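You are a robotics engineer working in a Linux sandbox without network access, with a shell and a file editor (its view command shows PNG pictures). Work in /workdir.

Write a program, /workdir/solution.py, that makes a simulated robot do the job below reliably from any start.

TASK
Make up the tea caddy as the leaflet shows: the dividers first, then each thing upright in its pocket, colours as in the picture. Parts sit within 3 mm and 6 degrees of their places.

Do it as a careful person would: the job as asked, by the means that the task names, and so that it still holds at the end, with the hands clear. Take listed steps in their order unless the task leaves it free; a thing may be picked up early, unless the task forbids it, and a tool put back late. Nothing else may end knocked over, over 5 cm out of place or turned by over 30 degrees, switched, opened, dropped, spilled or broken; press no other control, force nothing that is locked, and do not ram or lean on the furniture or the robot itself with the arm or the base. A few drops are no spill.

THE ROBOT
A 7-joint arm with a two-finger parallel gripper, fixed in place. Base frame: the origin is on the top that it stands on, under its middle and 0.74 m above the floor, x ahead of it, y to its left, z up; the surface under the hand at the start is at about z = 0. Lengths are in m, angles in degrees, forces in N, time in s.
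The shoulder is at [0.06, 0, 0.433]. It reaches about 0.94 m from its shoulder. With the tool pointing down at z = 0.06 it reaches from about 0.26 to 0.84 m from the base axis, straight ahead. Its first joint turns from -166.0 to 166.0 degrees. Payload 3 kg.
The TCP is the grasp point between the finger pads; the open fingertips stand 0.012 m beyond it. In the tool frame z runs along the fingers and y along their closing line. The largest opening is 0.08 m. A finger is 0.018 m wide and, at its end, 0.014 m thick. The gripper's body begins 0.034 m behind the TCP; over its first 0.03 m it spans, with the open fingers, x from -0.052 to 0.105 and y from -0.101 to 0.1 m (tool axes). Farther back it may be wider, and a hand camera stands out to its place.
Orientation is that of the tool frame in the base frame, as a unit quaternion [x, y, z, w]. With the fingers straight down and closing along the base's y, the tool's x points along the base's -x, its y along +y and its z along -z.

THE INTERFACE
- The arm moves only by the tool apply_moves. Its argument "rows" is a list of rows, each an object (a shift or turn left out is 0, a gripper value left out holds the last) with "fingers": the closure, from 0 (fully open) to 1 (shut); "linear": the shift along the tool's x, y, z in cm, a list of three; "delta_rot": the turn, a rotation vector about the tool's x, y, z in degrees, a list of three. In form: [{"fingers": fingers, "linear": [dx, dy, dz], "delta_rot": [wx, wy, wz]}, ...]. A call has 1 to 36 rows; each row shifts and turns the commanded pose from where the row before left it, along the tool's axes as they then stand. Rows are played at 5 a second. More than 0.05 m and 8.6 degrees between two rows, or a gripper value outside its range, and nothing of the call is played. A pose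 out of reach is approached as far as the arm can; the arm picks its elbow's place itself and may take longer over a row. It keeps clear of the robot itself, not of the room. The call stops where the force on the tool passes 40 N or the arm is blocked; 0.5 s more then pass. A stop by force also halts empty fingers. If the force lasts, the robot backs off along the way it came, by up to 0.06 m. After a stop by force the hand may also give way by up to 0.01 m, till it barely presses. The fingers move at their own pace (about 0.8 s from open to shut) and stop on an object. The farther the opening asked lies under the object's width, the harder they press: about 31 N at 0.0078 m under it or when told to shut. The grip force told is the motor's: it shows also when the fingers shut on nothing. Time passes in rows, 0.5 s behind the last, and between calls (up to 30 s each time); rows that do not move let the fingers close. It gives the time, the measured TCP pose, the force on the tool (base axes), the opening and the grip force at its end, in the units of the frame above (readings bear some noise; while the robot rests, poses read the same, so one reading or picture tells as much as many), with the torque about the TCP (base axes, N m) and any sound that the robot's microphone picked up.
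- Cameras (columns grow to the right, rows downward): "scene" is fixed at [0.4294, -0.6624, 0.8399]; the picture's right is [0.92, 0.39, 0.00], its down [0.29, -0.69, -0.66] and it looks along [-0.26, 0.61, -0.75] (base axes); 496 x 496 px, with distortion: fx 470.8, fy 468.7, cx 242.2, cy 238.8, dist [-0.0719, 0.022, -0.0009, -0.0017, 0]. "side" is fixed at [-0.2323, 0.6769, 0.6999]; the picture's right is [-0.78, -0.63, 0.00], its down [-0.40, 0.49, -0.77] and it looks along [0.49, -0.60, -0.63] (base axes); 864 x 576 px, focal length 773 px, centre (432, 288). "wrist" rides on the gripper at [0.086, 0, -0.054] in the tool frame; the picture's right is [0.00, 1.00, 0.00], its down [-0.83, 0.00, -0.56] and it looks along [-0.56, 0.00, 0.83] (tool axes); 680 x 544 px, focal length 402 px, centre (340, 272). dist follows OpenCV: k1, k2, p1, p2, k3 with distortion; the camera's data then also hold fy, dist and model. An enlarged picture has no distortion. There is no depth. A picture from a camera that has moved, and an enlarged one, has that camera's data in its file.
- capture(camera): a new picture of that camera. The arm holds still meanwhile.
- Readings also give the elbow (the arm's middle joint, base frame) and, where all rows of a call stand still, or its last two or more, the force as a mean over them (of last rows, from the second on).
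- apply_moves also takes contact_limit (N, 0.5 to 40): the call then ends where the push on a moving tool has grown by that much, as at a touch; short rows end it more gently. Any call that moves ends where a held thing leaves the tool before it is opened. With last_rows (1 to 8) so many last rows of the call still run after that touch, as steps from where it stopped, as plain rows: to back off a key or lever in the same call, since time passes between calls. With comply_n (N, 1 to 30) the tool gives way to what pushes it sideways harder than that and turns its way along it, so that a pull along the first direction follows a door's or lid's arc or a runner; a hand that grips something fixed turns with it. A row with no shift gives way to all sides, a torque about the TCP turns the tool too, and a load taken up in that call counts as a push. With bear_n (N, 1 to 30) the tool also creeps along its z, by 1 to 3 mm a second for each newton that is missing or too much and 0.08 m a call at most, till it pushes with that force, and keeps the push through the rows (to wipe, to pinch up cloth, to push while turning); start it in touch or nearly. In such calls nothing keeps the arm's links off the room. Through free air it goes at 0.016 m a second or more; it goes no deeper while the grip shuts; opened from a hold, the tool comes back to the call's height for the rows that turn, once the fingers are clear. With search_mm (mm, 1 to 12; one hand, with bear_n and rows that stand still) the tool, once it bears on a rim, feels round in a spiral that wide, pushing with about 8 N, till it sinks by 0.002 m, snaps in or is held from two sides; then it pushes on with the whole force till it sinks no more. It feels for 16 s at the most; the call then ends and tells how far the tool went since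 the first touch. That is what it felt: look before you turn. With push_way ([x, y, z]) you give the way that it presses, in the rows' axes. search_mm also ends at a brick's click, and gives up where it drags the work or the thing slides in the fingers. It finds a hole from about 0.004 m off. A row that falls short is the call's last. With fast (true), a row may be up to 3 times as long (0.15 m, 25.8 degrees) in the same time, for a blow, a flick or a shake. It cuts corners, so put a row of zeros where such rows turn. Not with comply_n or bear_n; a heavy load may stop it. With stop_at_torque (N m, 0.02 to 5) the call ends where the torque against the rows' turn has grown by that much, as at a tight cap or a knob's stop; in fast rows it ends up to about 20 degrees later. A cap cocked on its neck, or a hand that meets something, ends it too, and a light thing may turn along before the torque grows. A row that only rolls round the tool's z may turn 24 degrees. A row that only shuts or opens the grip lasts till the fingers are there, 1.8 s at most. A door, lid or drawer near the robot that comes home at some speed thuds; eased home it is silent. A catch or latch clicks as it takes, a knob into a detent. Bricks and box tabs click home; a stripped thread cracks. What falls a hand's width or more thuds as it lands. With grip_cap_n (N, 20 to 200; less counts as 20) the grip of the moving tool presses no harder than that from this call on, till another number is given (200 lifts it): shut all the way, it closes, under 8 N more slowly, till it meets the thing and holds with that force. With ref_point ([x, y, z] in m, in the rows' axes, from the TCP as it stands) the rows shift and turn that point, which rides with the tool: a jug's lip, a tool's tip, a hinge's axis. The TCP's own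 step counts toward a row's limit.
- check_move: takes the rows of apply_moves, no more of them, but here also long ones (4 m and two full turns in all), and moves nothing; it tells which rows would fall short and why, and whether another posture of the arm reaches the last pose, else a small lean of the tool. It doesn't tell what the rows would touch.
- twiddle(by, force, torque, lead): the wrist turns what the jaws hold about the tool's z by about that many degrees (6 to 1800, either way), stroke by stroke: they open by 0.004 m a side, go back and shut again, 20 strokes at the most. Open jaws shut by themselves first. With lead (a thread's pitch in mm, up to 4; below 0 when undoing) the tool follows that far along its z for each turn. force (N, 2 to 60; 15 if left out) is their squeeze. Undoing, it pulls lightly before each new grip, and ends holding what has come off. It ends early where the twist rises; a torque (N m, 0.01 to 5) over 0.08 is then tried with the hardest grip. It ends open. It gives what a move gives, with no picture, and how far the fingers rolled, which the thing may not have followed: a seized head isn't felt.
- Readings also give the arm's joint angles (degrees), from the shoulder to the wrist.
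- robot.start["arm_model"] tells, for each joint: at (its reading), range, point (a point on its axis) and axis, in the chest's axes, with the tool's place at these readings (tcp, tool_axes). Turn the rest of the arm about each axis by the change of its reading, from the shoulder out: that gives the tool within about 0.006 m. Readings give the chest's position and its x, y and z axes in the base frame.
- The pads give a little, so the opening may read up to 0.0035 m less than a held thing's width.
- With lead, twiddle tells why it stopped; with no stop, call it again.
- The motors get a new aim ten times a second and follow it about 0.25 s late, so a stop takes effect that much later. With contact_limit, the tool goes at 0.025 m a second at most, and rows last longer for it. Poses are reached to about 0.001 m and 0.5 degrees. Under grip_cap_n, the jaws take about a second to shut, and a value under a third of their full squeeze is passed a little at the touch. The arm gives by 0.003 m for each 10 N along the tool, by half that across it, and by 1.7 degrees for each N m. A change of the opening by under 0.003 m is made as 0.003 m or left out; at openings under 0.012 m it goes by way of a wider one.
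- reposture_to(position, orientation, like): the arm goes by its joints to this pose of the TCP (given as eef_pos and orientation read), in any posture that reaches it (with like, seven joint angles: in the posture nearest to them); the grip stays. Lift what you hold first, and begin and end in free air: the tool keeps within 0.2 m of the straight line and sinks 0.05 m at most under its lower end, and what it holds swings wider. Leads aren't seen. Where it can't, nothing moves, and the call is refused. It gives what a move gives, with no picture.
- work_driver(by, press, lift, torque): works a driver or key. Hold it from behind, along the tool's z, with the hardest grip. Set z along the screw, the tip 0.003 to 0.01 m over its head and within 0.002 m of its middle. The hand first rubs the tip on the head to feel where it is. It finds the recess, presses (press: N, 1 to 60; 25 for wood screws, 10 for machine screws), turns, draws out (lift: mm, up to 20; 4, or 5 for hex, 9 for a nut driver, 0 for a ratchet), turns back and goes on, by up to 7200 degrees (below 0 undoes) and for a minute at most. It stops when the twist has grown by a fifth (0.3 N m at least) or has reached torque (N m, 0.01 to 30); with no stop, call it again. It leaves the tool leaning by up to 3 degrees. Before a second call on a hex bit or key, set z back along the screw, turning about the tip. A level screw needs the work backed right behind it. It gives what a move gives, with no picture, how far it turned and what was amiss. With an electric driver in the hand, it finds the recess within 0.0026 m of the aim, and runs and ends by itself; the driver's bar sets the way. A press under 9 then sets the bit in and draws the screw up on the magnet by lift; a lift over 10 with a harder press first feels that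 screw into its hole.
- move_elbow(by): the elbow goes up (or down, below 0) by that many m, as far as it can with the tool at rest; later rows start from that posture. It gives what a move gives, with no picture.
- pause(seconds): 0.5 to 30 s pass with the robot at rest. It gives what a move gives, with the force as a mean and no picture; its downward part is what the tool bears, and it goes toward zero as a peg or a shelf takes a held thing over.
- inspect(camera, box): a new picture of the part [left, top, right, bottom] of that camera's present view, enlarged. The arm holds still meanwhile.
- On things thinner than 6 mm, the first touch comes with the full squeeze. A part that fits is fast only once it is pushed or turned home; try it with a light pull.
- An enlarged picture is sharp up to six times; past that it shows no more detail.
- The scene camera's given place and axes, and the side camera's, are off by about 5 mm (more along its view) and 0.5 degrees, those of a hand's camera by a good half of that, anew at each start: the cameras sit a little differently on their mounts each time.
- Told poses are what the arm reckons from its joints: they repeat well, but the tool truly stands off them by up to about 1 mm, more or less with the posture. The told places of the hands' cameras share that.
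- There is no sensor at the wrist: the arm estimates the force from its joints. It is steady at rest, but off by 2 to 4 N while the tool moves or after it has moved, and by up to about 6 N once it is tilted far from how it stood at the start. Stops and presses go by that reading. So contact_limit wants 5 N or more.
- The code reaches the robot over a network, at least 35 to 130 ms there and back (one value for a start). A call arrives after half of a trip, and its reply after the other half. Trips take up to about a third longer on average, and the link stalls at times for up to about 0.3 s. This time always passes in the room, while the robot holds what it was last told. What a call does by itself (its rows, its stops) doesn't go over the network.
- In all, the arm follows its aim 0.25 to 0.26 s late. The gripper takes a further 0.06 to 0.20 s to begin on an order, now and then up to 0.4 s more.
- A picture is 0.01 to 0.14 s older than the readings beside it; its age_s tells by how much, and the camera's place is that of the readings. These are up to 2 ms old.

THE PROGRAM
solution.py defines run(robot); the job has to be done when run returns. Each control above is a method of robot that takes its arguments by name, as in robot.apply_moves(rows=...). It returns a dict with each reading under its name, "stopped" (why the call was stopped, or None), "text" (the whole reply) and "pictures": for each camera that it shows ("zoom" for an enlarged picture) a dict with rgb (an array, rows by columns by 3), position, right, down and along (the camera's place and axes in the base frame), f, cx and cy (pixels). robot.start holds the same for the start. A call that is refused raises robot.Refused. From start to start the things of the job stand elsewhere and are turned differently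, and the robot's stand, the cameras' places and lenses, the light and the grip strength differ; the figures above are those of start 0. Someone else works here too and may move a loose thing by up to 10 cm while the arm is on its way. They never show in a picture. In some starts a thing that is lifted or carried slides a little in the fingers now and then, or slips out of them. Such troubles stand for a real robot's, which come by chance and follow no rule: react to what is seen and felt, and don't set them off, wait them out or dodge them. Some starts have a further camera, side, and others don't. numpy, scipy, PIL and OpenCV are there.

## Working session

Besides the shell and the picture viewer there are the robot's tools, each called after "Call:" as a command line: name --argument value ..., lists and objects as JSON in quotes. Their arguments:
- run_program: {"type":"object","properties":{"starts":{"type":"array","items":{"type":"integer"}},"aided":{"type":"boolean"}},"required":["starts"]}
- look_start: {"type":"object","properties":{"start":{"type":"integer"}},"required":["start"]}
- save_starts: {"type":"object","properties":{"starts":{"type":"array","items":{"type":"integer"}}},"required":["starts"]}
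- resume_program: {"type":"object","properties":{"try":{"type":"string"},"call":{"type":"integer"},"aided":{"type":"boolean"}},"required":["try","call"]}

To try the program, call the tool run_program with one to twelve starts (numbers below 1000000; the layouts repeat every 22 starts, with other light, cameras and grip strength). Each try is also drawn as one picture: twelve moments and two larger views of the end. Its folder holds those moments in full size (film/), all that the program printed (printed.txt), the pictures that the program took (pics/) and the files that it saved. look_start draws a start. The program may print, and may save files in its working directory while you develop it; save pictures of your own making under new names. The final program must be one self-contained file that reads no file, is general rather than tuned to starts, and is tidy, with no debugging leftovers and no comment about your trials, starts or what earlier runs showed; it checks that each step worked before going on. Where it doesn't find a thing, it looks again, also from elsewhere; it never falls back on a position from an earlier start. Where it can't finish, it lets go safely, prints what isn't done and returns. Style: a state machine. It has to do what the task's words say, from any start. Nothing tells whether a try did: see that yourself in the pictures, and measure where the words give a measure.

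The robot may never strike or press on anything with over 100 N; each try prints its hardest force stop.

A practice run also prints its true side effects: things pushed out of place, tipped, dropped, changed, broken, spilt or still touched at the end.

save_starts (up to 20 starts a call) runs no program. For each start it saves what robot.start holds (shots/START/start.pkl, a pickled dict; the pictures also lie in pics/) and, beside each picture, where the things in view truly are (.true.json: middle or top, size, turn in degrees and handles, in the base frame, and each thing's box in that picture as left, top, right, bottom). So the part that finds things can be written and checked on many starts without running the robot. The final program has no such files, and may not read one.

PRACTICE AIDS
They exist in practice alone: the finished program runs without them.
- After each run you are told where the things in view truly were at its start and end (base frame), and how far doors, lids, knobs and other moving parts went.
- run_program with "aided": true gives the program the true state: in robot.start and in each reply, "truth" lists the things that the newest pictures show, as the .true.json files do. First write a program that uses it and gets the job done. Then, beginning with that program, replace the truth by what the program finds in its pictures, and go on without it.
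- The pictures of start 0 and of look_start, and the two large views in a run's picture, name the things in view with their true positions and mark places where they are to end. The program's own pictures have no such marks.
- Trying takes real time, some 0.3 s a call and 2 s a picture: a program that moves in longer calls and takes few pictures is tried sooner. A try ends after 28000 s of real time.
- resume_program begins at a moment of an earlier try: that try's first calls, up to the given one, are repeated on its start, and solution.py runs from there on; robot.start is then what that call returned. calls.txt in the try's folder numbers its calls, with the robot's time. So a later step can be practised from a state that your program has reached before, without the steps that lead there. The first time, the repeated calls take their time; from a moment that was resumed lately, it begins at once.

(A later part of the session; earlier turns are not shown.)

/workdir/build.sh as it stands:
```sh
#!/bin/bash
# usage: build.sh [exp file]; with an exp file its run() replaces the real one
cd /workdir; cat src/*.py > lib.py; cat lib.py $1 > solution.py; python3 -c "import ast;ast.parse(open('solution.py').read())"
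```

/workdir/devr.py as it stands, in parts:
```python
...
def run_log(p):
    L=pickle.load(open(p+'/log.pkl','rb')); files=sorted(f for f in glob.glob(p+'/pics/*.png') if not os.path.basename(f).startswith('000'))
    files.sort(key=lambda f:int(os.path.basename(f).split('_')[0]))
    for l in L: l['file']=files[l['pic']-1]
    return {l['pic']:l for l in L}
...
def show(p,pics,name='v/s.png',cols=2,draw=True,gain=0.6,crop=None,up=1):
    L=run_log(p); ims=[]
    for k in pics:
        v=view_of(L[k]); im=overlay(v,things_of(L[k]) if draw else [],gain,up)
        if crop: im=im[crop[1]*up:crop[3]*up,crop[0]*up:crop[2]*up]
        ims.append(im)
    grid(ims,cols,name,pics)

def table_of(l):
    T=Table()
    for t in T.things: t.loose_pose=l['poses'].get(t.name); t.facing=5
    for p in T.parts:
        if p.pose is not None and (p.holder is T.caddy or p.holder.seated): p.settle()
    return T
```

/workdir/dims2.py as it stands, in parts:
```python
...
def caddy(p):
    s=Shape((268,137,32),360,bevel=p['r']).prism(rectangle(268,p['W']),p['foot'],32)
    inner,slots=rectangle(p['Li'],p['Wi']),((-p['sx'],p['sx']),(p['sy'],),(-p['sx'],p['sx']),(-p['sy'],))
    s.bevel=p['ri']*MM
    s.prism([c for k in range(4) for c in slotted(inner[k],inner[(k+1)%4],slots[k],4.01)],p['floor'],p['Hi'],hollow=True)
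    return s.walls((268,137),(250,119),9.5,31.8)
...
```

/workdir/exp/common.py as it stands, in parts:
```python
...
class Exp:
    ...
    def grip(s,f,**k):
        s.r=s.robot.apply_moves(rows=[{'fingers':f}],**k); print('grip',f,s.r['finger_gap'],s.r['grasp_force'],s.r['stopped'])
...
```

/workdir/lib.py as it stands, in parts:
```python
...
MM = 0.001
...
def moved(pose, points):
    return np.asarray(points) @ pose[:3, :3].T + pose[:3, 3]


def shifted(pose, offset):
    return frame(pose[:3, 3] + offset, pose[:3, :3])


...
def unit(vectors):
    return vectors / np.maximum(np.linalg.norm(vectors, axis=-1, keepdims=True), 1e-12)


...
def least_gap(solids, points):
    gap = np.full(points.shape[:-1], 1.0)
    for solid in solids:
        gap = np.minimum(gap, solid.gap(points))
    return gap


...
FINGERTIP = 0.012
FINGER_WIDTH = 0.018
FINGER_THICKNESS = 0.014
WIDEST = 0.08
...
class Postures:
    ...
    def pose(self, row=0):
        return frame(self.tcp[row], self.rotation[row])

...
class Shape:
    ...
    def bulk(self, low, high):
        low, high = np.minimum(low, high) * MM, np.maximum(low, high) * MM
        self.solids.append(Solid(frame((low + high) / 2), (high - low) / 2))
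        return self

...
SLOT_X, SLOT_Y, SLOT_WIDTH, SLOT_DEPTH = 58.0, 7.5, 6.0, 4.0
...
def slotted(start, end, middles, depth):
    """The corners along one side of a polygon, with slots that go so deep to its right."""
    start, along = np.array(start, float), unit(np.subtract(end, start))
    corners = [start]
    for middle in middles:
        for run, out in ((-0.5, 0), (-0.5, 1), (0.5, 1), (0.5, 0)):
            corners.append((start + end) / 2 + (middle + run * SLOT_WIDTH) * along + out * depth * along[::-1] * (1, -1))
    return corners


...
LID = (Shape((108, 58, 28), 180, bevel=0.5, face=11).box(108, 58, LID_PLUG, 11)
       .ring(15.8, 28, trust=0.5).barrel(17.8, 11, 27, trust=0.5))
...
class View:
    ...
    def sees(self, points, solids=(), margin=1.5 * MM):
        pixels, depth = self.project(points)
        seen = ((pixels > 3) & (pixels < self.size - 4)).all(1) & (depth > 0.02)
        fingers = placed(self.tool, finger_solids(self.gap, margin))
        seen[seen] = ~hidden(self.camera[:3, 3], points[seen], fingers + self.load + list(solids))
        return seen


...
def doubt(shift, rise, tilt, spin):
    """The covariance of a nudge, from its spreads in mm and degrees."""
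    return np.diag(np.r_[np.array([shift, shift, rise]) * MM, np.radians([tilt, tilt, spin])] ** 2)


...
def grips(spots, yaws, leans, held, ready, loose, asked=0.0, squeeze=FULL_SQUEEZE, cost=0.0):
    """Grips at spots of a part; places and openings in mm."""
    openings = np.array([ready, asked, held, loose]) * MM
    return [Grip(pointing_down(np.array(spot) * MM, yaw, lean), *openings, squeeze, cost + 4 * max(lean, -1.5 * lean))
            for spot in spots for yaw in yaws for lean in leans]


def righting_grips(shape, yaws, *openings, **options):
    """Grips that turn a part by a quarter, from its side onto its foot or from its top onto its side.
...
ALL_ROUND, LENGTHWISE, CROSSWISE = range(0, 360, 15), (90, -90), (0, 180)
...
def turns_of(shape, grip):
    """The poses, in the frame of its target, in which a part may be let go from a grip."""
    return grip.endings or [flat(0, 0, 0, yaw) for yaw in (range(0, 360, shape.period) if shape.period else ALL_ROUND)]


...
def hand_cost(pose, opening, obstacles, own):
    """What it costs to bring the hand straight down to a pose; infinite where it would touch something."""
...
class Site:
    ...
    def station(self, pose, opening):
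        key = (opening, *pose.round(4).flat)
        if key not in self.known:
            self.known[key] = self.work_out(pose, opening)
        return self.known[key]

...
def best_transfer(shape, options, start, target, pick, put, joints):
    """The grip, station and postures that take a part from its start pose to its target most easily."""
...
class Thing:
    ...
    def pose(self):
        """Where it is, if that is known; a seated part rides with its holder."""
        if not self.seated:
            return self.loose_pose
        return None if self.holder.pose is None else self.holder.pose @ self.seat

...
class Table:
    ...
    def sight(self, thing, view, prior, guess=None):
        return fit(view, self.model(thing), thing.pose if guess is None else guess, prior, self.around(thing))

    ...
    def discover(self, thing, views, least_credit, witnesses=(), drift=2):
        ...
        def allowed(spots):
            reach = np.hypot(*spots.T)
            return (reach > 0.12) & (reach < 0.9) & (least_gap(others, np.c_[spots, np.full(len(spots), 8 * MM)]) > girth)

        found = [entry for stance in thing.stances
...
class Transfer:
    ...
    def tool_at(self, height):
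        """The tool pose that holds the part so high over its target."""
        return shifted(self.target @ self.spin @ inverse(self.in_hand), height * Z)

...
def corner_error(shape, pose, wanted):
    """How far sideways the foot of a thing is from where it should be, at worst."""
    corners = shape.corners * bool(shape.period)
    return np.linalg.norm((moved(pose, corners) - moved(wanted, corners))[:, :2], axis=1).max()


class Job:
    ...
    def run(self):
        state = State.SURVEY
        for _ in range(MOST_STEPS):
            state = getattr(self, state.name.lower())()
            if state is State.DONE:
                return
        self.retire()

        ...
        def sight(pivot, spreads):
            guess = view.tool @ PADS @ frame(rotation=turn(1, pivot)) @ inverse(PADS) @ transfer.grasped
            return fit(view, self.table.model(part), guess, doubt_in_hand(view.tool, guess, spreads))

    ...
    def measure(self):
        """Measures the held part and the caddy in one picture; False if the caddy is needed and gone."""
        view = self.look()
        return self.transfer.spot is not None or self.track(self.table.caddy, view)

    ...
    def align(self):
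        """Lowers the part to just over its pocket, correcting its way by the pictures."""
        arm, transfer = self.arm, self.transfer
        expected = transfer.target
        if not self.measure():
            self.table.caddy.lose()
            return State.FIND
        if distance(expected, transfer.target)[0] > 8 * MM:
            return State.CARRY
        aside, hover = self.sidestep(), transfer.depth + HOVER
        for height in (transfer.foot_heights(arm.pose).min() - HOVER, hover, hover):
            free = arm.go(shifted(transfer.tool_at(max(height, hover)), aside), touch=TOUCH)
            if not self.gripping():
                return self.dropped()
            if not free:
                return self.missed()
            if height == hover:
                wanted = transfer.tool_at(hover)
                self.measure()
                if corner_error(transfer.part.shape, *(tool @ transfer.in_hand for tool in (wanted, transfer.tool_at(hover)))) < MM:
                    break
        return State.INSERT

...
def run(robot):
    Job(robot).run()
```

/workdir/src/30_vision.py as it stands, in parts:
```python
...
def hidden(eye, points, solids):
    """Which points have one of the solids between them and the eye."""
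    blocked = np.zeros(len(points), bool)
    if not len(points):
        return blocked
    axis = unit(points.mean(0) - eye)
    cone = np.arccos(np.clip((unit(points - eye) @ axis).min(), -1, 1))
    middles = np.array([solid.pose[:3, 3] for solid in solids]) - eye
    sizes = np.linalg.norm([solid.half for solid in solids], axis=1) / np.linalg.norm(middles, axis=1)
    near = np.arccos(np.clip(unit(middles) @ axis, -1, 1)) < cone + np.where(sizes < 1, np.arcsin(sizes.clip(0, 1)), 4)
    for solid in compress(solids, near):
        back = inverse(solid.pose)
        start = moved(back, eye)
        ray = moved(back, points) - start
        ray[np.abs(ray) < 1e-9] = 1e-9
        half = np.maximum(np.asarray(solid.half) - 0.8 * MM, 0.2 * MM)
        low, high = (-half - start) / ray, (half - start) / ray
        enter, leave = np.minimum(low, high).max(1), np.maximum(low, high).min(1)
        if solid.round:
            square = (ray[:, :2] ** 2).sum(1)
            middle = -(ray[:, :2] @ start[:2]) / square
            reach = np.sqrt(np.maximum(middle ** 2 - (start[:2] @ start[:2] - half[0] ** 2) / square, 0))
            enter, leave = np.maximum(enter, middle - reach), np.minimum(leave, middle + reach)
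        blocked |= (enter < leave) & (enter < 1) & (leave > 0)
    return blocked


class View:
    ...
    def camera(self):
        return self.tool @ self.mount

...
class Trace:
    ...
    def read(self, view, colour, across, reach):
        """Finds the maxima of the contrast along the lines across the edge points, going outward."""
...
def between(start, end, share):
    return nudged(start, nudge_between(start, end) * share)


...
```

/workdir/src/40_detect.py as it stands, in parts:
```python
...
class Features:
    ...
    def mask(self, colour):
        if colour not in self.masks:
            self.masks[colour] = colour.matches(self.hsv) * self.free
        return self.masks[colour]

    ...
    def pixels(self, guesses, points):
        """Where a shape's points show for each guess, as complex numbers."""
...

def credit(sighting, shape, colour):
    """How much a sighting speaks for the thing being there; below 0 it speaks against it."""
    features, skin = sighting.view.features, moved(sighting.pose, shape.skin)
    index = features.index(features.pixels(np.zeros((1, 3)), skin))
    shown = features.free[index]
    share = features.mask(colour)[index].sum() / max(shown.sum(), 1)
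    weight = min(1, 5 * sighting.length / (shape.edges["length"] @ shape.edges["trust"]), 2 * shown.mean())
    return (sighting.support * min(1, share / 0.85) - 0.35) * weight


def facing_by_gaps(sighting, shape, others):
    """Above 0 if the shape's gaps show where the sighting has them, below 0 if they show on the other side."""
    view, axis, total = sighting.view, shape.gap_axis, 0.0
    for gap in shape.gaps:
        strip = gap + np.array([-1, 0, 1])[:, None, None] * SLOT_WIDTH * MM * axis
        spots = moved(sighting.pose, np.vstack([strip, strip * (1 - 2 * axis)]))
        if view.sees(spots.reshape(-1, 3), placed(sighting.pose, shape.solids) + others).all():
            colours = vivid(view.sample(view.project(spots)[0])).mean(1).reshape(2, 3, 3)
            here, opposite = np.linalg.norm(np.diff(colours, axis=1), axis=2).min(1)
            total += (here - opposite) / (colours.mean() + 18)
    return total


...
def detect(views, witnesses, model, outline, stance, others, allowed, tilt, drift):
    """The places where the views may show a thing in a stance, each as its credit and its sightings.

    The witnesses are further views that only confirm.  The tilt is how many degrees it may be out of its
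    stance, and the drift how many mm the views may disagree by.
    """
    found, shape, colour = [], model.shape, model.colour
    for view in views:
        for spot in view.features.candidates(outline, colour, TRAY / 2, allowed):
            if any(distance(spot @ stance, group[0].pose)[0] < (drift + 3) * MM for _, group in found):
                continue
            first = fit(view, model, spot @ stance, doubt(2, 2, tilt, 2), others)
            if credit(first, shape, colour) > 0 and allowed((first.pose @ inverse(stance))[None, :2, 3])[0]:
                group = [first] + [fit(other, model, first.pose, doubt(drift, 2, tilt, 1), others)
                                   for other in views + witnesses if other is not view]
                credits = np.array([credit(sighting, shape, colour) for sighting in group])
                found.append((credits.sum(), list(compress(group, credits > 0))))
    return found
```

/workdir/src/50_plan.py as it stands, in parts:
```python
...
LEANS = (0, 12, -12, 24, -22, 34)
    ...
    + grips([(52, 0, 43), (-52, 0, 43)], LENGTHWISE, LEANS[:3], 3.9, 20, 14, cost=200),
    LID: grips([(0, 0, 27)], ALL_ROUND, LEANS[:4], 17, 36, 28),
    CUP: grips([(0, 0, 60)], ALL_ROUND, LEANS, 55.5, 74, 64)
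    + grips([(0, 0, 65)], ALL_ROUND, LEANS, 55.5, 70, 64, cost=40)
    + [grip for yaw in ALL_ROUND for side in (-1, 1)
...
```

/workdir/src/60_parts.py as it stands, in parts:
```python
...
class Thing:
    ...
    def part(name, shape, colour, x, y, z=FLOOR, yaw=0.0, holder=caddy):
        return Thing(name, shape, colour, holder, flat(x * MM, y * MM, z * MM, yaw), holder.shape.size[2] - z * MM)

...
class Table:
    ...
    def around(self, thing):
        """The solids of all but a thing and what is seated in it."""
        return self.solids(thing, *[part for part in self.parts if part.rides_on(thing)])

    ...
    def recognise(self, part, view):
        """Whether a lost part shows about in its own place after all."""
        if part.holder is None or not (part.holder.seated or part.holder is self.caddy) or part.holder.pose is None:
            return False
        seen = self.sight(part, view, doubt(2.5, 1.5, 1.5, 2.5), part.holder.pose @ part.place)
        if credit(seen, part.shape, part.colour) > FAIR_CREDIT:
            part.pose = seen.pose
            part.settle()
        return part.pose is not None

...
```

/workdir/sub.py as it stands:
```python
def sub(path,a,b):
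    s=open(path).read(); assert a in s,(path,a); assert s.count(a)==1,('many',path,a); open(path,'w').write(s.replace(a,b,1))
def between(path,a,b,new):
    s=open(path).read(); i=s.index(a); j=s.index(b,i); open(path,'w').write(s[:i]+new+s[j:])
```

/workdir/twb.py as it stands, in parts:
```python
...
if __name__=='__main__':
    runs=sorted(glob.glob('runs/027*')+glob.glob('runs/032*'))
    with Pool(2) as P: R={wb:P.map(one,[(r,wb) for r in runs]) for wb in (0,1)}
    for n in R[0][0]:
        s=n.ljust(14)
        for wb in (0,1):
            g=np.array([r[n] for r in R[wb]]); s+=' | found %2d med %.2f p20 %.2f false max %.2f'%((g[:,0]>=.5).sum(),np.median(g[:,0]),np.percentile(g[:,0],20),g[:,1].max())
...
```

```bash
cd /workdir && python3 - <<'EOF'
from sub import sub, between
p='src/40_detect.py'
between(p, "def credit(sighting", "def facing_by_gaps", '''def credit(sighting, shape, colour, others):
    """How much a sighting speaks for the thing being there; below 0 it speaks against it."""
    features, skin = sighting.view.features, moved(sighting.pose, shape.skin)
    index = features.index(features.pixels(np.zeros((1, 3)), skin))
    shown = features.free[index] * ~hidden(sighting.view.camera[:3, 3], skin, others)
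    share = (features.mask(colour)[index] * shown).sum() / max(shown.sum(), 1)
    weight = min(1, 5 * sighting.length / (shape.edges["length"] @ shape.edges["trust"]), 2 * shown.mean())
    return (sighting.support * min(1, share / 0.85) - 0.35) * weight


''')
sub(p, "if credit(first, shape, colour) > 0", "if credit(first, shape, colour, others) > 0")
sub(p, "[credit(sighting, shape, colour) for", "[credit(sighting, shape, colour, others) for")
sub('src/60_parts.py', "credit(seen, part.shape, part.colour) >", "credit(seen, part.shape, part.colour, self.around(part)) >")
sub('src/30_vision.py', "    if not len(points):\n        return blocked", "    if not (len(points) and solids):\n        return blocked")
s=open('twb.py').read()
s=s.replace("for wb in (0,1)}","for wb in (1,)}").replace("for wb in (0,1):","for wb in (1,):").replace("R[0][0]","R[1][0]").replace("sorted(glob.glob('runs/027*')+glob.glob('runs/032*'))","sorted(glob.glob('runs/027*')+glob.glob('runs/032*'))")
open('twb.py','w').write(s)
EOF
./build.sh exp/trace.py; OMP_NUM_THREADS=1 OPENBLAS_NUM_THREADS=1 python3 - <<'EOF'
import runpy; runpy.run_path('twb.py', run_name='__main__')
EOF
```

```text
caddy          | found 24 med 1.28 p20 1.01 false max 1.42
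sugar pot      | found 23 med 0.88 p20 0.67 false max 1.02
left cup       | found 24 med 1.44 p20 1.20 false max 0.03
right cup      | found 22 med 0.90 p20 0.71 false max 0.03
pod block      | found 22 med 0.74 p20 0.61 false max 0.13
lid            | found 24 med 1.66 p20 1.54 false max 0.26
red carton     | found 23 med 0.99 p20 0.82 false max 0.10
yellow carton  | found 24 med 2.38 p20 2.19 false max 0.14
blue carton    | found 24 med 1.28 p20 1.09 false max 1.13
green carton   | found 24 med 1.05 p20 0.78 false max 0.26
purple pod     | found 24 med 1.16 p20 0.95 false max -1.00
gold pod       | found 22 med 1.08 p20 0.85 false max 0.36
teal pod       | found 18 med 0.94 p20 0.47 false max -0.13
long divider   | found 24 med 1.64 p20 1.19 false max 0.39
left divider   | found 22 med 0.84 p20 0.69 false max 0.58
right divider  | found 16 med 0.64 p20 0.47 false max 0.26
```

```bash
cd /workdir; grep -n -A12 "slipped" runs/027_start111/printed.txt | cut -c1-150 | head -16; python3 - <<'EOF'
from devr import *
import lib,time
L=run_log('runs/027_start111'); k=list(L)[-1]; l=L[k]; T=table_of(l)
lid=[p for p in T.parts if p.name=='lid'][0]; print(lid.pose.round(3), T.leaflet.pose[:3,3], T.caddy.pose[:3,3],[ (t['centre'],t['tilt'],t['yaw']) for t in l['truth'] if 'lid' in t['name']])
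site=T.site(lid); put=T.site(lid,lid.holder.pose@lid.place)
for lean in (0,12,-12,24,-22,34,45,-34,-45):
    G=grips([(0,0,27)],ALL_ROUND,[lean],17,36,28)
    hc=[hand_cost(lid.pose@g.tool,g.ready,site.obstacles,site.own) for g in G]
    ok=[g for g in G if site.station(lid.pose@g.tool,g.ready)]
    r=best_transfer(LID,G,lid.pose,lid.holder.pose@lid.place,site,put,l['joints'])
    print(lean,'hand ok',np.isfinite(hc).sum(),'station',len(ok),'transfer',r and round(r[1].costs.min()))
show('runs/027_start111',[k-2,k],cols=2)
EOF
```

```text
298:lid: it slipped out of the fingers
299-CHOOSE lid #396 t=521 cpu=63 
300-FIND  #396 t=521 cpu=63 
301-CHOOSE  #404 t=530 cpu=63 
302-   plan left cup grip [ 0.  0. 60.] yaw 120 lean -0 cost 181 
303-APPROACH left cup #404 t=530 cpu=68 
304-   p135 left cup sup [0.75 0.75] len 412 moved [-0.14  0.79  0.2  -0.  ] err [ 0.74  1.28 -0.22] yaw 0.00 tilt 0.06/0
305-   p136 left cup sup [0.66 0.66] len 413 moved [-0.34  0.09 -0.15  0.  ] err [ 0.38  1.4  -0.37] yaw 0.00 tilt 0.00/0
306-GRASP left cup #412 t=545 cpu=68 
307-   p138 held sup [0.68 0.69] gap 55.8 d [-0.65  0.26  0.09 -0.3  -0.29  0.12] err [0.61 1.27 0.01] yaw 0.00 tilt 0.33/0
308-   p139 held sup [0.62 0.64] gap 55.8 d [-0.7   0.33  0.08 -0.35 -0.35  0.12] err [0.17 1.29 0.09] yaw 0.00 tilt 0.43/0
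309-CARRY left cup #418 t=552 cpu=68 
310-ALIGN left cup #420 t=556 cpu=69 
[[ 0.26  0.97  0.    0.41]
 [-0.97  0.26 -0.    0.17]
 [-0.   -0.    1.   -0.  ]
 [ 0.    0.    0.    1.  ]] [0.46 0.01 0.  ] [ 0.29  0.05 -0.  ] [([0.41, 0.17, 0.02], 7, -75.0)]
0 hand ok 0 station 0 transfer None
12 hand ok 0 station 0 transfer None
-12 hand ok 0 station 0 transfer None
24 hand ok 0 station 0 transfer None
-22 hand ok 0 station 0 transfer None
34 hand ok 0 station 0 transfer None
45 hand ok 0 station 0 transfer None
-34 hand ok 0 station 0 transfer None
-45 hand ok 0 station 0 transfer None
```

View /workdir/v/s.png

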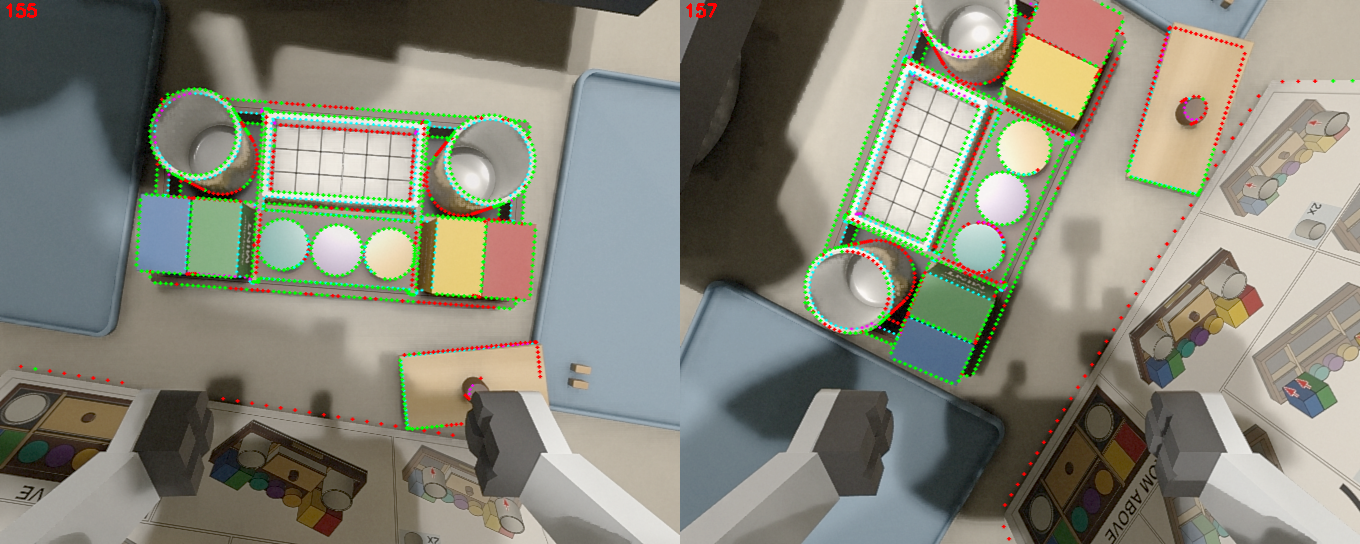

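```bash
cd /workdir && python3 - <<'EOF'
from devr import *
L=run_log('runs/027_start111'); k=list(L)[-1]; l=L[k]; T=table_of(l)
lid=[p for p in T.parts if p.name=='lid'][0]; lid.loose_pose=shifted(lid.pose,0.005*Z)
site=T.site(lid); put=T.site(lid,lid.holder.pose@lid.place)
for z in (27,31,33):
  for lean in (0,12,-12,24,-22,34,-34):
    G=grips([(0,0,z)],ALL_ROUND,[lean],17,36,28)
    hc=[hand_cost(lid.pose@g.tool,g.ready,site.obstacles,site.own) for g in G]
    r=best_transfer(LID,G,lid.pose,lid.holder.pose@lid.place,site,put,l['joints'])
    if np.isfinite(hc).any(): print(z,lean,'hand ok',np.isfinite(hc).sum(),'transfer',r and round(r[1].costs.min()))
EOF
```

```text
27 12 hand ok 1 transfer 428
31 12 hand ok 1 transfer 399
33 12 hand ok 3 transfer 392
33 24 hand ok 1 transfer None
```

```bash
cd /workdir && python3 - <<'EOF'
from sub import sub
sub('src/50_plan.py', "    LID: grips([(0, 0, 27)], ALL_ROUND, LEANS[:4], 17, 36, 28),\n", "    LID: grips([(0, 0, 27)], ALL_ROUND, LEANS[:4], 17, 36, 28)\n    + grips([(0, 0, 33)], ALL_ROUND, LEANS[:4], 17, 36, 28, cost=300),\n")
EOF
./build.sh && python3 - <<'EOF'
import ast,re,collections
s=open('solution.py').read(); t=ast.parse(s)
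words=collections.Counter(re.findall(r'[A-Za-z_]\w*',s))
names=[]
for n in ast.walk(t):
    if isinstance(n,(ast.FunctionDef,ast.ClassDef)): names.append(n.name)
    elif isinstance(n,ast.Name) and isinstance(n.ctx,ast.Store): names.append(n.id)
    elif isinstance(n,ast.Attribute) and isinstance(n.ctx,ast.Store): names.append(n.attr)
    elif isinstance(n,ast.alias): names.append(n.asname or n.name)
    elif isinstance(n,ast.arg): names.append(n.arg)
print('once:',sorted({n for n in names if words[n]<2}))
for f in ast.walk(t):
    if isinstance(f,ast.FunctionDef):
        loads={n.id for n in ast.walk(f) if isinstance(n,ast.Name) and isinstance(n.ctx,ast.Load)}
        un={n.id for n in ast.walk(f) if isinstance(n,ast.Name) and isinstance(n.ctx,ast.Store)}|{a.arg for a in f.args.args}
        if un-loads-{'_','self'}: print(f.name,un-loads-{'_','self'})
print(len(s.splitlines()),'lines; >120:',[(i+1,len(l)) for i,l in enumerate(s.splitlines()) if len(l)>120])
print(re.findall(r'.*(?:open\(|truth|print\().*',s))
EOF
sed -n 1,58p src/00_head.py; sed -n 205,290p src/30_vision.py
```

```text
once: ['FINGER_WIDTH', 'align', 'approach', 'choose', 'find', 'inspect', 'release', 'stand_up', 'survey']
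2174 lines; >120: [(432, 122), (478, 121), (505, 123), (676, 124), (978, 127), (1093, 127), (1173, 123), (1429, 122), (1451, 121), (2030, 132)]
['        print(f"{part.name}: {reason}")', '        print(f"{part.name}: {reason}")', '                print(f"{part.name}: it has left its place")', '        print("Not in place: " + ", ".join(undone) if undone else "The tea caddy is made up.")']
"""Makes up the tea caddy as its leaflet shows.

Things are found and measured in the pictures of the hand camera, by fitting
the edges of their shapes.  A state machine takes each of them through
locate, grasp, carry, insert and verify.  Lengths are in m, angles in degrees.
"""
from dataclasses import dataclass, field, replace
from enum import Enum, auto
from functools import cache, cached_property
from itertools import chain, compress, islice, pairwise, product
from typing import NamedTuple

import cv2
import numpy as np
from scipy import linalg, ndimage
from scipy.spatial.transform import Rotation

MM = 0.001
X, Y, Z = np.eye(3)


# ---------------------------------------------------------------- geometry

def turn(axis, degrees):
    """Rotation matrices about the x (0), y (1) or z (2) axis."""
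    angle = np.radians(np.asarray(degrees, float))
    i, j = (axis + 1) % 3, (axis + 2) % 3
    out = np.zeros(angle.shape + (3, 3))
    out[..., axis, axis] = 1
    out[..., i, i] = out[..., j, j] = np.cos(angle)
    out[..., j, i] = np.sin(angle)
    out[..., i, j] = -np.sin(angle)
    return out


def frame(position=(0, 0, 0), rotation=np.eye(3)):
    out = np.eye(4)
    out[:3, :3], out[:3, 3] = rotation, position
    return out


def flat(x, y, z, yaw=0.0):
    return frame((x, y, z), turn(2, yaw))


def twist(six):
    """The frame of a shift and a rotation vector (radians)."""
    return frame(six[:3], Rotation.from_rotvec(six[3:]).as_matrix())


def inverse(pose):
    return frame(-pose[:3, :3].T @ pose[:3, 3], pose[:3, :3].T)


def moved(pose, points):
    return np.asarray(points) @ pose[:3, :3].T + pose[:3, 3]


    blur = max(0.8, 1.3 * (sizes[:3] / steps).max(), np.median(trace.error) / 2) / trace.STEP
    evidence = np.minimum(ndimage.gaussian_filter1d(trace.worth, blur, axis=1) * blur * 2.5, 1).astype(np.float32)
    middle = evidence.shape[1] // 2
    index = np.clip((nudges @ lever.T / trace.STEP + middle + 0.5).astype(int), 0, 2 * middle)
    score = evidence[np.arange(trace.count), index] @ shares - SURPRISE * (grid ** 2).sum(1)
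    peaks = score == ndimage.maximum_filter(score.reshape([len(axis) for axis in axes]), 3).ravel()
    peaks &= score > score.max() - 0.15
    return nudges[peaks][np.argsort(-score[peaks])[:6]]


def fit(view, model, guess, prior, others=()):
    """Fits a model to a picture, near a guess whose covariance is the prior."""
    root, stiffness, spread = np.linalg.cholesky(prior), np.linalg.inv(prior), np.sqrt(np.diag(prior))
    nothing = Sighting(view, guess, np.zeros((6, 6)), np.zeros(6), 0.0, 0.0)

    def settled(pose, widths):
        trace = Trace(view, model, pose, others, 2.5 * MM)
        if trace.count < FEWEST_POINTS:
            return nothing
        lever, back, change = trace.lever(pose[:3, 3]), nudge_between(pose, guess), np.zeros(6)
        for width in widths:
            places, found = trace.match(lever @ change, width)
            weighted = lever.T * found * trace.weights / (4 * MM) / trace.error ** 2
            normal, moment = weighted @ lever, weighted @ places
            change = np.linalg.solve(normal + stiffness, moment + stiffness @ back)
        found = trace.match(lever @ change, 1)[1]
        overall = found @ trace.shares(lever @ root)
        level_axes = np.delete(pose[:3, :3], np.abs(pose[2, :3]).argmax(), 1)
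        fixing = trace.weights[:, None] * (unit(trace.slope) @ level_axes) ** 2
        support = (overall + ((found @ fixing + 4 * MM * overall) / (fixing.sum(0) + 4 * MM)).min()) / 2
        return Sighting(view, nudged(pose, change), normal, moment - normal @ change, support, trace.weights.sum())

    def merit(sighting):
        change = nudge_between(guess, sighting.pose)
        return sighting.support - SURPRISE * change @ stiffness @ change

    reach = 3 * (spread[:3].max() + spread[3:].max() * model.shape.size.max() / 2) + MM
    wide = Trace(view, model, guess, others, reach)
    if wide.count < FEWEST_POINTS:
        return nothing
    lever = wide.lever(guess[:3, 3])
    starts = likely_nudges(wide, lever, root, wide.shares(lever @ root))
    best = max((settled(nudged(guess, start), (2.6, 2, 1.5, 1.2, 1)) for start in starts), key=merit)
    return settled(best.pose, (1.3, 1, 1))


def carried_along(origin, pose):
    """How a pose is nudged when it rides on a frame that is nudged about an origin."""
    out = np.eye(6)
    out[:3, 3:] = np.cross(np.eye(3), pose[:3, 3] - origin).T
    return out


def doubt_in_hand(tool, pose, spreads):
    """The covariance of a nudge of a held thing, from spreads in mm and degrees about the pads' axes."""
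    change = carried_along((tool @ PADS)[:3, 3], pose) @ np.kron(np.diag([MM, np.radians(1)]), tool[:3, :3]) * spreads
    return change @ change.T


def adjust(mount, sightings, poses, priors):
    """The camera's mount and the things' poses that agree best with the sightings of each thing."""
    views = list({id(s.view): s.view for group in sightings for s in group}.values())
    blocks = [doubt(3, 5, 0.35, 0.35)] + list(priors) + [doubt(0.4, 0.4, 0.05, 0.05)] * len(views)
    stiffness = linalg.block_diag(*map(np.linalg.inv, blocks))
    change, terms = np.zeros(len(stiffness)), []
    for index, (group, pose) in enumerate(zip(sightings, poses)):
        for seen in group:
            camera, link = seen.view.camera, np.zeros((6, len(change)))
            link[:, :6] = -carried_along(camera[:3, 3], pose) @ np.kron(np.eye(2), camera[:3, :3])
            link[:, 6 + 6 * index:][:, :6] = np.eye(6)
            link[:, 6 + 6 * (len(poses) + views.index(seen.view)):][:, :6] = -carried_along(camera[:3, 3], pose)
            terms.append((seen, link, nudge_between(pose, seen.pose)))
    for tolerance in (1e6, 1000, 300, 100, 50, 50):
        normal, moment = stiffness.copy(), np.zeros(len(change))
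        for seen, link, offset in terms:
            miss = link @ change - offset
            trust = 1 / (1 + miss @ seen.normal @ miss / tolerance)
            normal += trust * link.T @ seen.normal @ link
            moment += trust * link.T @ (seen.normal @ offset + seen.moment)
        change = np.linalg.solve(normal, moment)
    nudges = change.reshape(-1, 6)
    return mount @ twist(nudges[0]), [nudged(pose, six) for pose, six in zip(poses, nudges[1:])]
```

```bash
cd /workdir && for n in 432 478 505 676 978 1093 1173 1429 1451 2030; do sed -n ${n}p solution.py; done
```

```text
        edges["point"] += edges["bevel"][:, None] * (np.where(edges["outline"][:, None], grazed, unit(outward)) - outward)
            corners.append((start + end) / 2 + (middle + run * SLOT_WIDTH) * along + out * depth * along[::-1] * (1, -1))
        shape.bulk((a, -2.5, 11 if index % 2 and notches_under else 0), (b, 2.5, 11 if index % 2 and notches_over else 22))
        self.error = np.hypot(0.7, (0.25 * MM + np.where(self.edges["outline"], 0, 0.5 * self.edges["bevel"])) * self.scale)
        if outward @ unit(view.camera[:3, 3] - spots.mean((0, 1, 2))) > 0.35 and view.sees(spots.reshape(-1, 3), others).all():
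    CARTON: righting_grips(CARTON, CROSSWISE, 47, 64, 64, asked=45) + righting_grips(CARTON, LENGTHWISE, 30, 46, 46, asked=28),
        for second in filter(None, (put.station(target @ spin @ grip.tool, grip.loose) for spin in turns_of(shape, grip))):
            return (reach > 0.12) & (reach < 0.9) & (least_gap(others, np.c_[spots, np.full(len(spots), 8 * MM)]) > girth)
            groups = [[self.sight(thing, view, doubt(shift, 2, 0.3, 0.4 * shift)) for view in views] for thing in things]
                if corner_error(transfer.part.shape, *(tool @ transfer.in_hand for tool in (wanted, transfer.tool_at(hover)))) < MM:
```

```bash
cd /workdir && python3 - <<'EOF'
from sub import sub
sub('src/10_kin.py', "FINGER_WIDTH = 0.018\n", "")
p='src/20_shapes.py'
sub(p, '''        edges["point"] += edges["bevel"][:, None] * (np.where(edges["outline"][:, None], grazed, unit(outward)) - outward)
''', '''        shown = np.where(edges["outline"][:, None], grazed, unit(outward))
        edges["point"] += edges["bevel"][:, None] * (shown - outward)
''')
sub(p, '''    corners = [start]
''', '''    corners, halfway, right = [start], (start + end) / 2, along[::-1] * (1, -1)
''')
sub(p, "corners.append((start + end) / 2 + (middle + run * SLOT_WIDTH) * along + out * depth * along[::-1] * (1, -1))", "corners.append(halfway + (middle + run * SLOT_WIDTH) * along + out * depth * right)")
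sub(p, '''        shape.bulk((a, -2.5, 11 if index % 2 and notches_under else 0), (b, 2.5, 11 if index % 2 and notches_over else 22))
''', '''        low, high = (0, 22) if index % 2 == 0 else (11, 22) if notches_under else (0, 11)
        shape.bulk((a, -2.5, low), (b, 2.5, high))
''')
sub('src/30_vision.py', '''        self.error = np.hypot(0.7, (0.25 * MM + np.where(self.edges["outline"], 0, 0.5 * self.edges["bevel"])) * self.scale)
''', '''        softness = 0.25 * MM + np.where(self.edges["outline"], 0, 0.5 * self.edges["bevel"])
        self.error = np.hypot(0.7, softness * self.scale)
''')
sub('src/40_detect.py', '''        if outward @ unit(view.camera[:3, 3] - spots.mean((0, 1, 2))) > 0.35 and view.sees(spots.reshape(-1, 3), others).all():
''', '''        faced = outward @ unit(view.camera[:3, 3] - spots.mean((0, 1, 2))) > 0.35
        if faced and view.sees(spots.reshape(-1, 3), others).all():
''')
p='src/50_plan.py'
sub(p, "asked=45) + righting_grips(", "asked=45)\n    + righting_grips(")
sub(p, '''        for second in filter(None, (put.station(target @ spin @ grip.tool, grip.loose) for spin in turns_of(shape, grip))):
''', '''        seconds = (put.station(target @ spin @ grip.tool, grip.loose) for spin in turns_of(shape, grip))
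        for second in filter(None, seconds):
''')
p='src/60_parts.py'
sub(p, '''            reach = np.hypot(*spots.T)
            return (reach > 0.12) & (reach < 0.9) & (least_gap(others, np.c_[spots, np.full(len(spots), 8 * MM)]) > girth)
''', '''            reach, room = np.hypot(*spots.T), least_gap(others, np.c_[spots, np.full(len(spots), 8 * MM)])
            return (reach > 0.12) & (reach < 0.9) & (room > girth)
''')
sub(p, '''            groups = [[self.sight(thing, view, doubt(shift, 2, 0.3, 0.4 * shift)) for view in views] for thing in things]
''', '''            prior = doubt(shift, 2, 0.3, 0.4 * shift)
            groups = [[self.sight(thing, view, prior) for view in views] for thing in things]
''')
sub('src/80_job.py', '''                wanted = transfer.tool_at(hover)
                self.measure()
                if corner_error(transfer.part.shape, *(tool @ transfer.in_hand for tool in (wanted, transfer.tool_at(hover)))) < MM:
''', '''                reached = transfer.tool_at(hover)
                self.measure()
                wanted = transfer.tool_at(hover)
                if corner_error(transfer.part.shape, reached @ transfer.in_hand, wanted @ transfer.in_hand) < MM:
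''')
EOF
./build.sh exp/trace.py && python3 -c "import lib" && awk 'length>120' lib.py | wc -l; cp -r src old/src_v8
cat > fin.py <<'EOF'
# verdict from a run's "truly, at the end" line (pasted or found in the run folder)
import re,sys,glob,numpy as np
from lib import *
exec(open('exp/trace.py').read().split('def run(robot)')[0].split('LOG = []')[1])
def parse(line):
    return [(m[1].strip(),np.array([float(x) for x in m[2].split(',')]),float(m[3]),0) for m in re.finditer(r'([a-z ]+) middle \[(.*?)\], turned (-?[\d.]+)',line)]
EOF
ls runs/032_start131 runs/034_start131
```

```text
0
runs/032_start131:
calls.txt
film
film.png
log.pkl
pics
printed.txt
solution.py

runs/034_start131:
calls.txt
film
film.png
printed.txt
solution.py
```

Call:
run_program --starts '[111,113,131,126,200,201,202,203,204,205,206,207]' --aided true

```text
start 111: the program ran to its end; ended at 727 s after 523 calls; force stops 0; side effects: none; picture: runs/035_start111/film.png
truly, at the start (base frame, m): tea caddy middle [0.288, 0.046, 0.016], turned -85.0 degrees; long divider middle [0.39, 0.355, 0.015], turned -90.0 degrees; sugar pot lid middle [0.31, 0.285, 0.018], turned -90.0 degrees; short divider middle [0.34, 0.42, 0.015], turned -90.0 degrees; short divider middle [0.29, 0.42, 0.015], turned -90.0 degrees; purple coffee pod middle [0.242, -0.357, 0.02], turned 14.0 degrees; gold coffee pod middle [0.114, -0.304, 0.016], turned -79.0 degrees; teal coffee pod middle [0.298, -0.363, 0.02], turned 75.0 degrees; sugar pot middle [0.21, 0.285, 0.024], turned -90.0 degrees; pod block middle [0.21, 0.417, 0.021], turned -90.0 degrees; tea cup middle [0.245, -0.183, 0.035], turned 75.0 degrees; tea cup middle [0.273, -0.26, 0.035], turned -90.0 degrees; mint tea carton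 middle [0.37, -0.351, 0.036], turned -90.0 degrees; breakfast tea carton middle [0.335, -0.295, 0.036], turned 14.0 degrees; camomile tea carton middle [0.37, -0.159, 0.036], turned -90.0 degrees; jasmine tea carton middle [0.37, -0.223, 0.036], turned -90.0 degrees
truly, at the end (base frame, m): tea caddy middle [0.288, 0.046, 0.016], turned -85.0 degrees; long divider middle [0.296, 0.046, 0.021], turned -85.0 degrees; sugar pot lid middle [0.261, 0.043, 0.057], turned 95.0 degrees; short divider middle [0.284, 0.104, 0.021], turned 5.0 degrees; short divider middle [0.294, -0.012, 0.021], turned 5.0 degrees; purple coffee pod middle [0.324, 0.049, 0.044], turned 79.0 degrees; gold coffee pod middle [0.321, 0.085, 0.044], turned 136.0 degrees; teal coffee pod middle [0.327, 0.013, 0.044], turned -175.0 degrees; sugar pot middle [0.262, 0.044, 0.03], turned -85.0 degrees; pod block middle [0.323, 0.049, 0.027], turned -85.0 degrees; tea cup middle [0.252, 0.135, 0.041], turned 155.0 degrees; tea cup middle [0.268, -0.048, 0.041], turned 8.0 degrees; mint tea carton middle [0.329, -0.027, 0.042], turned -85.0 degrees; breakfast tea carton middle [0.314, 0.157, 0.042], turned -85.0 degrees; camomile tea carton middle [0.316, 0.126, 0.042], turned -85.0 degrees; jasmine tea carton middle [0.332, -0.059, 0.042], turned -85.0 degrees
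                                                                                                                                                                                                                                                                                                                                                                                                                                                                             
                                                                                                                                                                                                                                                                                                                                                                                                                                                                                                                                                                                                                                                                                                                                                                                                                                                                                                                                                                                                                                                                                                                                                                                                                                                                                                                                                                                                                                                                                                                                                                                                                                                                                                                                                                                                                                                                                                                                                                                                                  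                                                             

END calls 523 pics 178 t=727 cpu=100

start 113: the program ran to its end; ended at 649 s after 478 calls; force stops 0; side effects: none; picture: runs/035_start113/film.png
truly, at the start (base frame, m): tea caddy middle [0.319, 0.0, 0.016], turned 89.0 degrees; long divider middle [0.39, 0.305, 0.015], turned -90.0 degrees; sugar pot lid middle [0.31, 0.235, 0.018], turned -90.0 degrees; short divider middle [0.34, 0.37, 0.015], turned -90.0 degrees; short divider middle [0.29, 0.37, 0.015], turned -90.0 degrees; purple coffee pod middle [0.202, -0.383, 0.02], turned -84.0 degrees; gold coffee pod middle [0.113, -0.329, 0.016], turned 32.0 degrees; teal coffee pod middle [0.262, -0.403, 0.02], turned -166.0 degrees; sugar pot middle [0.21, 0.235, 0.024], turned -90.0 degrees; pod block middle [0.21, 0.367, 0.021], turned -90.0 degrees; tea cup middle [0.284, -0.197, 0.035], turned -169.0 degrees; tea cup middle [0.273, -0.31, 0.035], turned -90.0 degrees; mint tea carton middle [0.37, -0.401, 0.036], turned -90.0 degrees; breakfast tea carton middle [0.37, -0.337, 0.036], turned -90.0 degrees; camomile tea carton middle [0.37, -0.209, 0.036], turned -90.0 degrees; jasmine tea carton middle [0.37, -0.273, 0.036], turned -90.0 degrees
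truly, at the end (base frame, m): tea caddy middle [0.319, 0.0, 0.016], turned 89.0 degrees; long divider middle [0.312, 0.0, 0.021], turned -91.0 degrees; sugar pot lid middle [0.346, -0.001, 0.057], turned -91.0 degrees; short divider middle [0.318, -0.058, 0.021], turned 179.0 degrees; short divider middle [0.32, 0.058, 0.021], turned 179.0 degrees; purple coffee pod middle [0.285, 0.0, 0.044], turned 66.0 degrees; gold coffee pod middle [0.284, -0.035, 0.044], turned -134.0 degrees; teal coffee pod middle [0.286, 0.036, 0.044], turned -73.0 degrees; sugar pot middle [0.347, -0.001, 0.03], turned -91.0 degrees; pod block middle [0.285, 0.0, 0.027], turned -91.0 degrees; tea cup middle [0.345, -0.094, 0.041], turned -140.0 degrees; tea cup middle [0.347, 0.092, 0.041], turned -43.0 degrees; mint tea carton middle [0.286, 0.078, 0.042], turned -91.0 degrees; breakfast tea carton middle [0.283, -0.109, 0.042], turned 89.0 degrees; camomile tea carton middle [0.284, -0.076, 0.042], turned 89.0 degrees; jasmine tea carton middle [0.286, 0.109, 0.042], turned -90.0 degrees
                                                                                                                                                                                                                                                                                                                                                                                                                                                                              
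                                                                                                                                                                                                                                                                                                                                                                                                                                                                                                                                                                                                                                                                                                                                                                                                                                                                                                                                                                                                                                                                                                                                                                                                                                                                                                                                                                                                                                                                                                                                                                                                                                                                                                                                                                                                                                                                                                                                                                                                                                                                               

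END calls 478 pics 167 t=649 cpu=82

start 131: the program ran to its end; ended at 625 s after 470 calls; force stops 0; side effects: none; picture: runs/035_start131/film.png
truly, at the start (base frame, m): tea caddy middle [0.308, -0.085, 0.016], turned 45.0 degrees; long divider middle [0.598, 0.046, 0.015], turned -135.0 degrees; sugar pot lid middle [0.491, 0.053, 0.018], turned -135.0 degrees; short divider middle [0.608, 0.127, 0.015], turned -135.0 degrees; short divider middle [0.573, 0.163, 0.015], turned -135.0 degrees; purple coffee pod middle [-0.004, -0.288, 0.02], turned -55.0 degrees; gold coffee pod middle [0.036, -0.38, 0.02], turned 52.0 degrees; teal coffee pod middle [-0.051, -0.22, 0.016], turned 164.0 degrees; sugar pot middle [0.421, 0.124, 0.024], turned -135.0 degrees; pod block middle [0.514, 0.217, 0.021], turned -135.0 degrees; tea cup middle [0.157, -0.235, 0.035], turned 118.0 degrees; tea cup middle [0.086, -0.329, 0.035], turned -29.0 degrees; mint tea carton middle [0.084, -0.439, 0.036], turned -135.0 degrees; breakfast tea carton middle [0.129, -0.394, 0.036], turned -135.0 degrees; camomile tea carton middle [0.22, -0.303, 0.036], turned -135.0 degrees; jasmine tea carton middle [0.175, -0.349, 0.036], turned -135.0 degrees
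truly, at the end (base frame, m): tea caddy middle [0.308, -0.085, 0.016], turned 45.0 degrees; long divider middle [0.303, -0.08, 0.021], turned 45.0 degrees; sugar pot lid middle [0.327, -0.104, 0.057], turned -135.0 degrees; short divider middle [0.349, -0.043, 0.021], turned 135.0 degrees; short divider middle [0.268, -0.126, 0.021], turned 135.0 degrees; purple coffee pod middle [0.284, -0.061, 0.044], turned 66.0 degrees; gold coffee pod middle [0.259, -0.087, 0.044], turned -4.0 degrees; teal coffee pod middle [0.308, -0.036, 0.044], turned -75.0 degrees; sugar pot middle [0.328, -0.104, 0.03], turned 45.0 degrees; pod block middle [0.284, -0.061, 0.027], turned 46.0 degrees; tea cup middle [0.263, -0.17, 0.041], turned 148.0 degrees; tea cup middle [0.393, -0.038, 0.041], turned 47.0 degrees; mint tea carton middle [0.339, -0.006, 0.042], turned -135.0 degrees; breakfast tea carton middle [0.207, -0.138, 0.042], turned -135.0 degrees; camomile tea carton middle [0.23, -0.115, 0.042], turned -134.0 degrees; jasmine tea carton middle [0.361, 0.017, 0.042], turned -135.0 degrees
                                                                                                                                                                                                                                                                                                                                                                                                                                                                              
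                                                                                                                                                                                                                                                                                                                                                                                                                                                                                                                                                                                                                                                                                                                                                                                                                                                                                                                                                                                                                                                                                                                                                                                                                                                                                                                                                                                                                                                                                                                                                                                                                                                                                                                                                                                                                                                                                                                                                                                                                                                                               

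END calls 470 pics 166 t=625 cpu=77

start 126: the program ran to its end; ended at 665 s after 472 calls; force stops 0; side effects: none; picture: runs/035_start126/film.png
truly, at the start (base frame, m): tea caddy middle [0.281, -0.055, 0.016], turned -83.0 degrees; long divider middle [0.39, 0.255, 0.015], turned -90.0 degrees; sugar pot lid middle [0.31, 0.185, 0.018], turned -90.0 degrees; short divider middle [0.34, 0.32, 0.015], turned -90.0 degrees; short divider middle [0.29, 0.32, 0.015], turned -90.0 degrees; purple coffee pod middle [0.19, -0.355, 0.02], turned -90.0 degrees; gold coffee pod middle [0.112, -0.355, 0.016], turned 178.0 degrees; teal coffee pod middle [0.334, -0.456, 0.02], turned 117.0 degrees; sugar pot middle [0.21, 0.185, 0.024], turned -90.0 degrees; pod block middle [0.21, 0.317, 0.021], turned -90.0 degrees; tea cup middle [0.273, -0.27, 0.035], turned -90.0 degrees; tea cup middle [0.262, -0.36, 0.035], turned -27.0 degrees; mint tea carton middle [0.265, -0.452, 0.036], turned 178.0 degrees; breakfast tea carton middle [0.37, -0.387, 0.036], turned -90.0 degrees; camomile tea carton middle [0.37, -0.259, 0.036], turned -90.0 degrees; jasmine tea carton middle [0.37, -0.323, 0.036], turned -90.0 degrees
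truly, at the end (base frame, m): tea caddy middle [0.281, -0.055, 0.016], turned -83.0 degrees; long divider middle [0.289, -0.054, 0.021], turned -83.0 degrees; sugar pot lid middle [0.254, -0.057, 0.057], turned -83.0 degrees; short divider middle [0.273, 0.003, 0.021], turned 7.0 degrees; short divider middle [0.289, -0.112, 0.021], turned 7.0 degrees; purple coffee pod middle [0.317, -0.049, 0.044], turned -23.0 degrees; gold coffee pod middle [0.312, -0.014, 0.044], turned -85.0 degrees; teal coffee pod middle [0.321, -0.085, 0.044], turned 48.0 degrees; sugar pot middle [0.255, -0.058, 0.03], turned -83.0 degrees; pod block middle [0.316, -0.05, 0.027], turned -83.0 degrees; tea cup middle [0.242, 0.034, 0.041], turned 142.0 degrees; tea cup middle [0.266, -0.15, 0.041], turned 85.0 degrees; mint tea carton middle [0.326, -0.127, 0.042], turned -83.0 degrees; breakfast tea carton middle [0.302, 0.058, 0.042], turned -83.0 degrees; camomile tea carton middle [0.305, 0.027, 0.042], turned -83.0 degrees; jasmine tea carton middle [0.33, -0.159, 0.042], turned -83.0 degrees
                                                                                                                                                                                                                                                                                                                                                                                                                                                                              
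                                                                                                                                                                                                                                                                                                                                                                                                                                                                                                                                                                                                                                                                                                                                                                                                                                                                                                                                                                                                                                                                                                                                                                                                                                                                                                                                                                                                                                                                                                                                                                                                                                                                                                                                                                                                                                                                                                                                                                                                                                                                               

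END calls 472 pics 167 t=665 cpu=85

start 200: the program ran to its end; ended at 658 s after 496 calls; force stops 0; side effects: none; picture: runs/035_start200/film.png
truly, at the start (base frame, m): tea caddy middle [0.241, 0.161, 0.016], turned -88.0 degrees; long divider middle [0.386, 0.471, 0.015], turned -87.0 degrees; sugar pot lid middle [0.31, 0.388, 0.018], turned -111.0 degrees; short divider middle [0.333, 0.533, 0.015], turned -87.0 degrees; short divider middle [0.283, 0.531, 0.015], turned -87.0 degrees; purple coffee pod middle [0.11, -0.192, 0.016], turned 124.0 degrees; gold coffee pod middle [0.186, -0.216, 0.02], turned -30.0 degrees; teal coffee pod middle [0.257, -0.264, 0.02], turned -141.0 degrees; sugar pot middle [0.21, 0.392, 0.024], turned -87.0 degrees; pod block middle [0.204, 0.524, 0.021], turned -87.0 degrees; tea cup middle [0.282, -0.047, 0.035], turned 20.0 degrees; tea cup middle [0.298, -0.173, 0.035], turned 9.0 degrees; mint tea carton middle [0.321, -0.244, 0.036], turned 0.0 degrees; breakfast tea carton middle [0.37, -0.187, 0.036], turned -90.0 degrees; camomile tea carton middle [0.37, -0.059, 0.036], turned -90.0 degrees; jasmine tea carton middle [0.37, -0.123, 0.036], turned -90.0 degrees
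truly, at the end (base frame, m): tea caddy middle [0.281, 0.162, 0.016], turned -88.0 degrees; long divider middle [0.288, 0.162, 0.021], turned 92.0 degrees; sugar pot lid middle [0.254, 0.162, 0.057], turned -88.0 degrees; short divider middle [0.279, 0.219, 0.021], turned 2.0 degrees; short divider middle [0.282, 0.104, 0.021], turned 2.0 degrees; purple coffee pod middle [0.316, 0.162, 0.044], turned 126.0 degrees; gold coffee pod middle [0.315, 0.198, 0.044], turned -58.0 degrees; teal coffee pod middle [0.317, 0.127, 0.044], turned -49.0 degrees; sugar pot middle [0.254, 0.161, 0.03], turned -88.0 degrees; pod block middle [0.316, 0.163, 0.027], turned -88.0 degrees; tea cup middle [0.25, 0.254, 0.041], turned 142.0 degrees; tea cup middle [0.256, 0.069, 0.041], turned -110.0 degrees; mint tea carton middle [0.318, 0.087, 0.042], turned -88.0 degrees; breakfast tea carton middle [0.311, 0.272, 0.042], turned -88.0 degrees; camomile tea carton middle [0.314, 0.238, 0.042], turned -88.0 degrees; jasmine tea carton middle [0.318, 0.055, 0.042], turned -88.0 degrees
                                                                                                                                                                                                                                                                                                                                                                                                                                                                              
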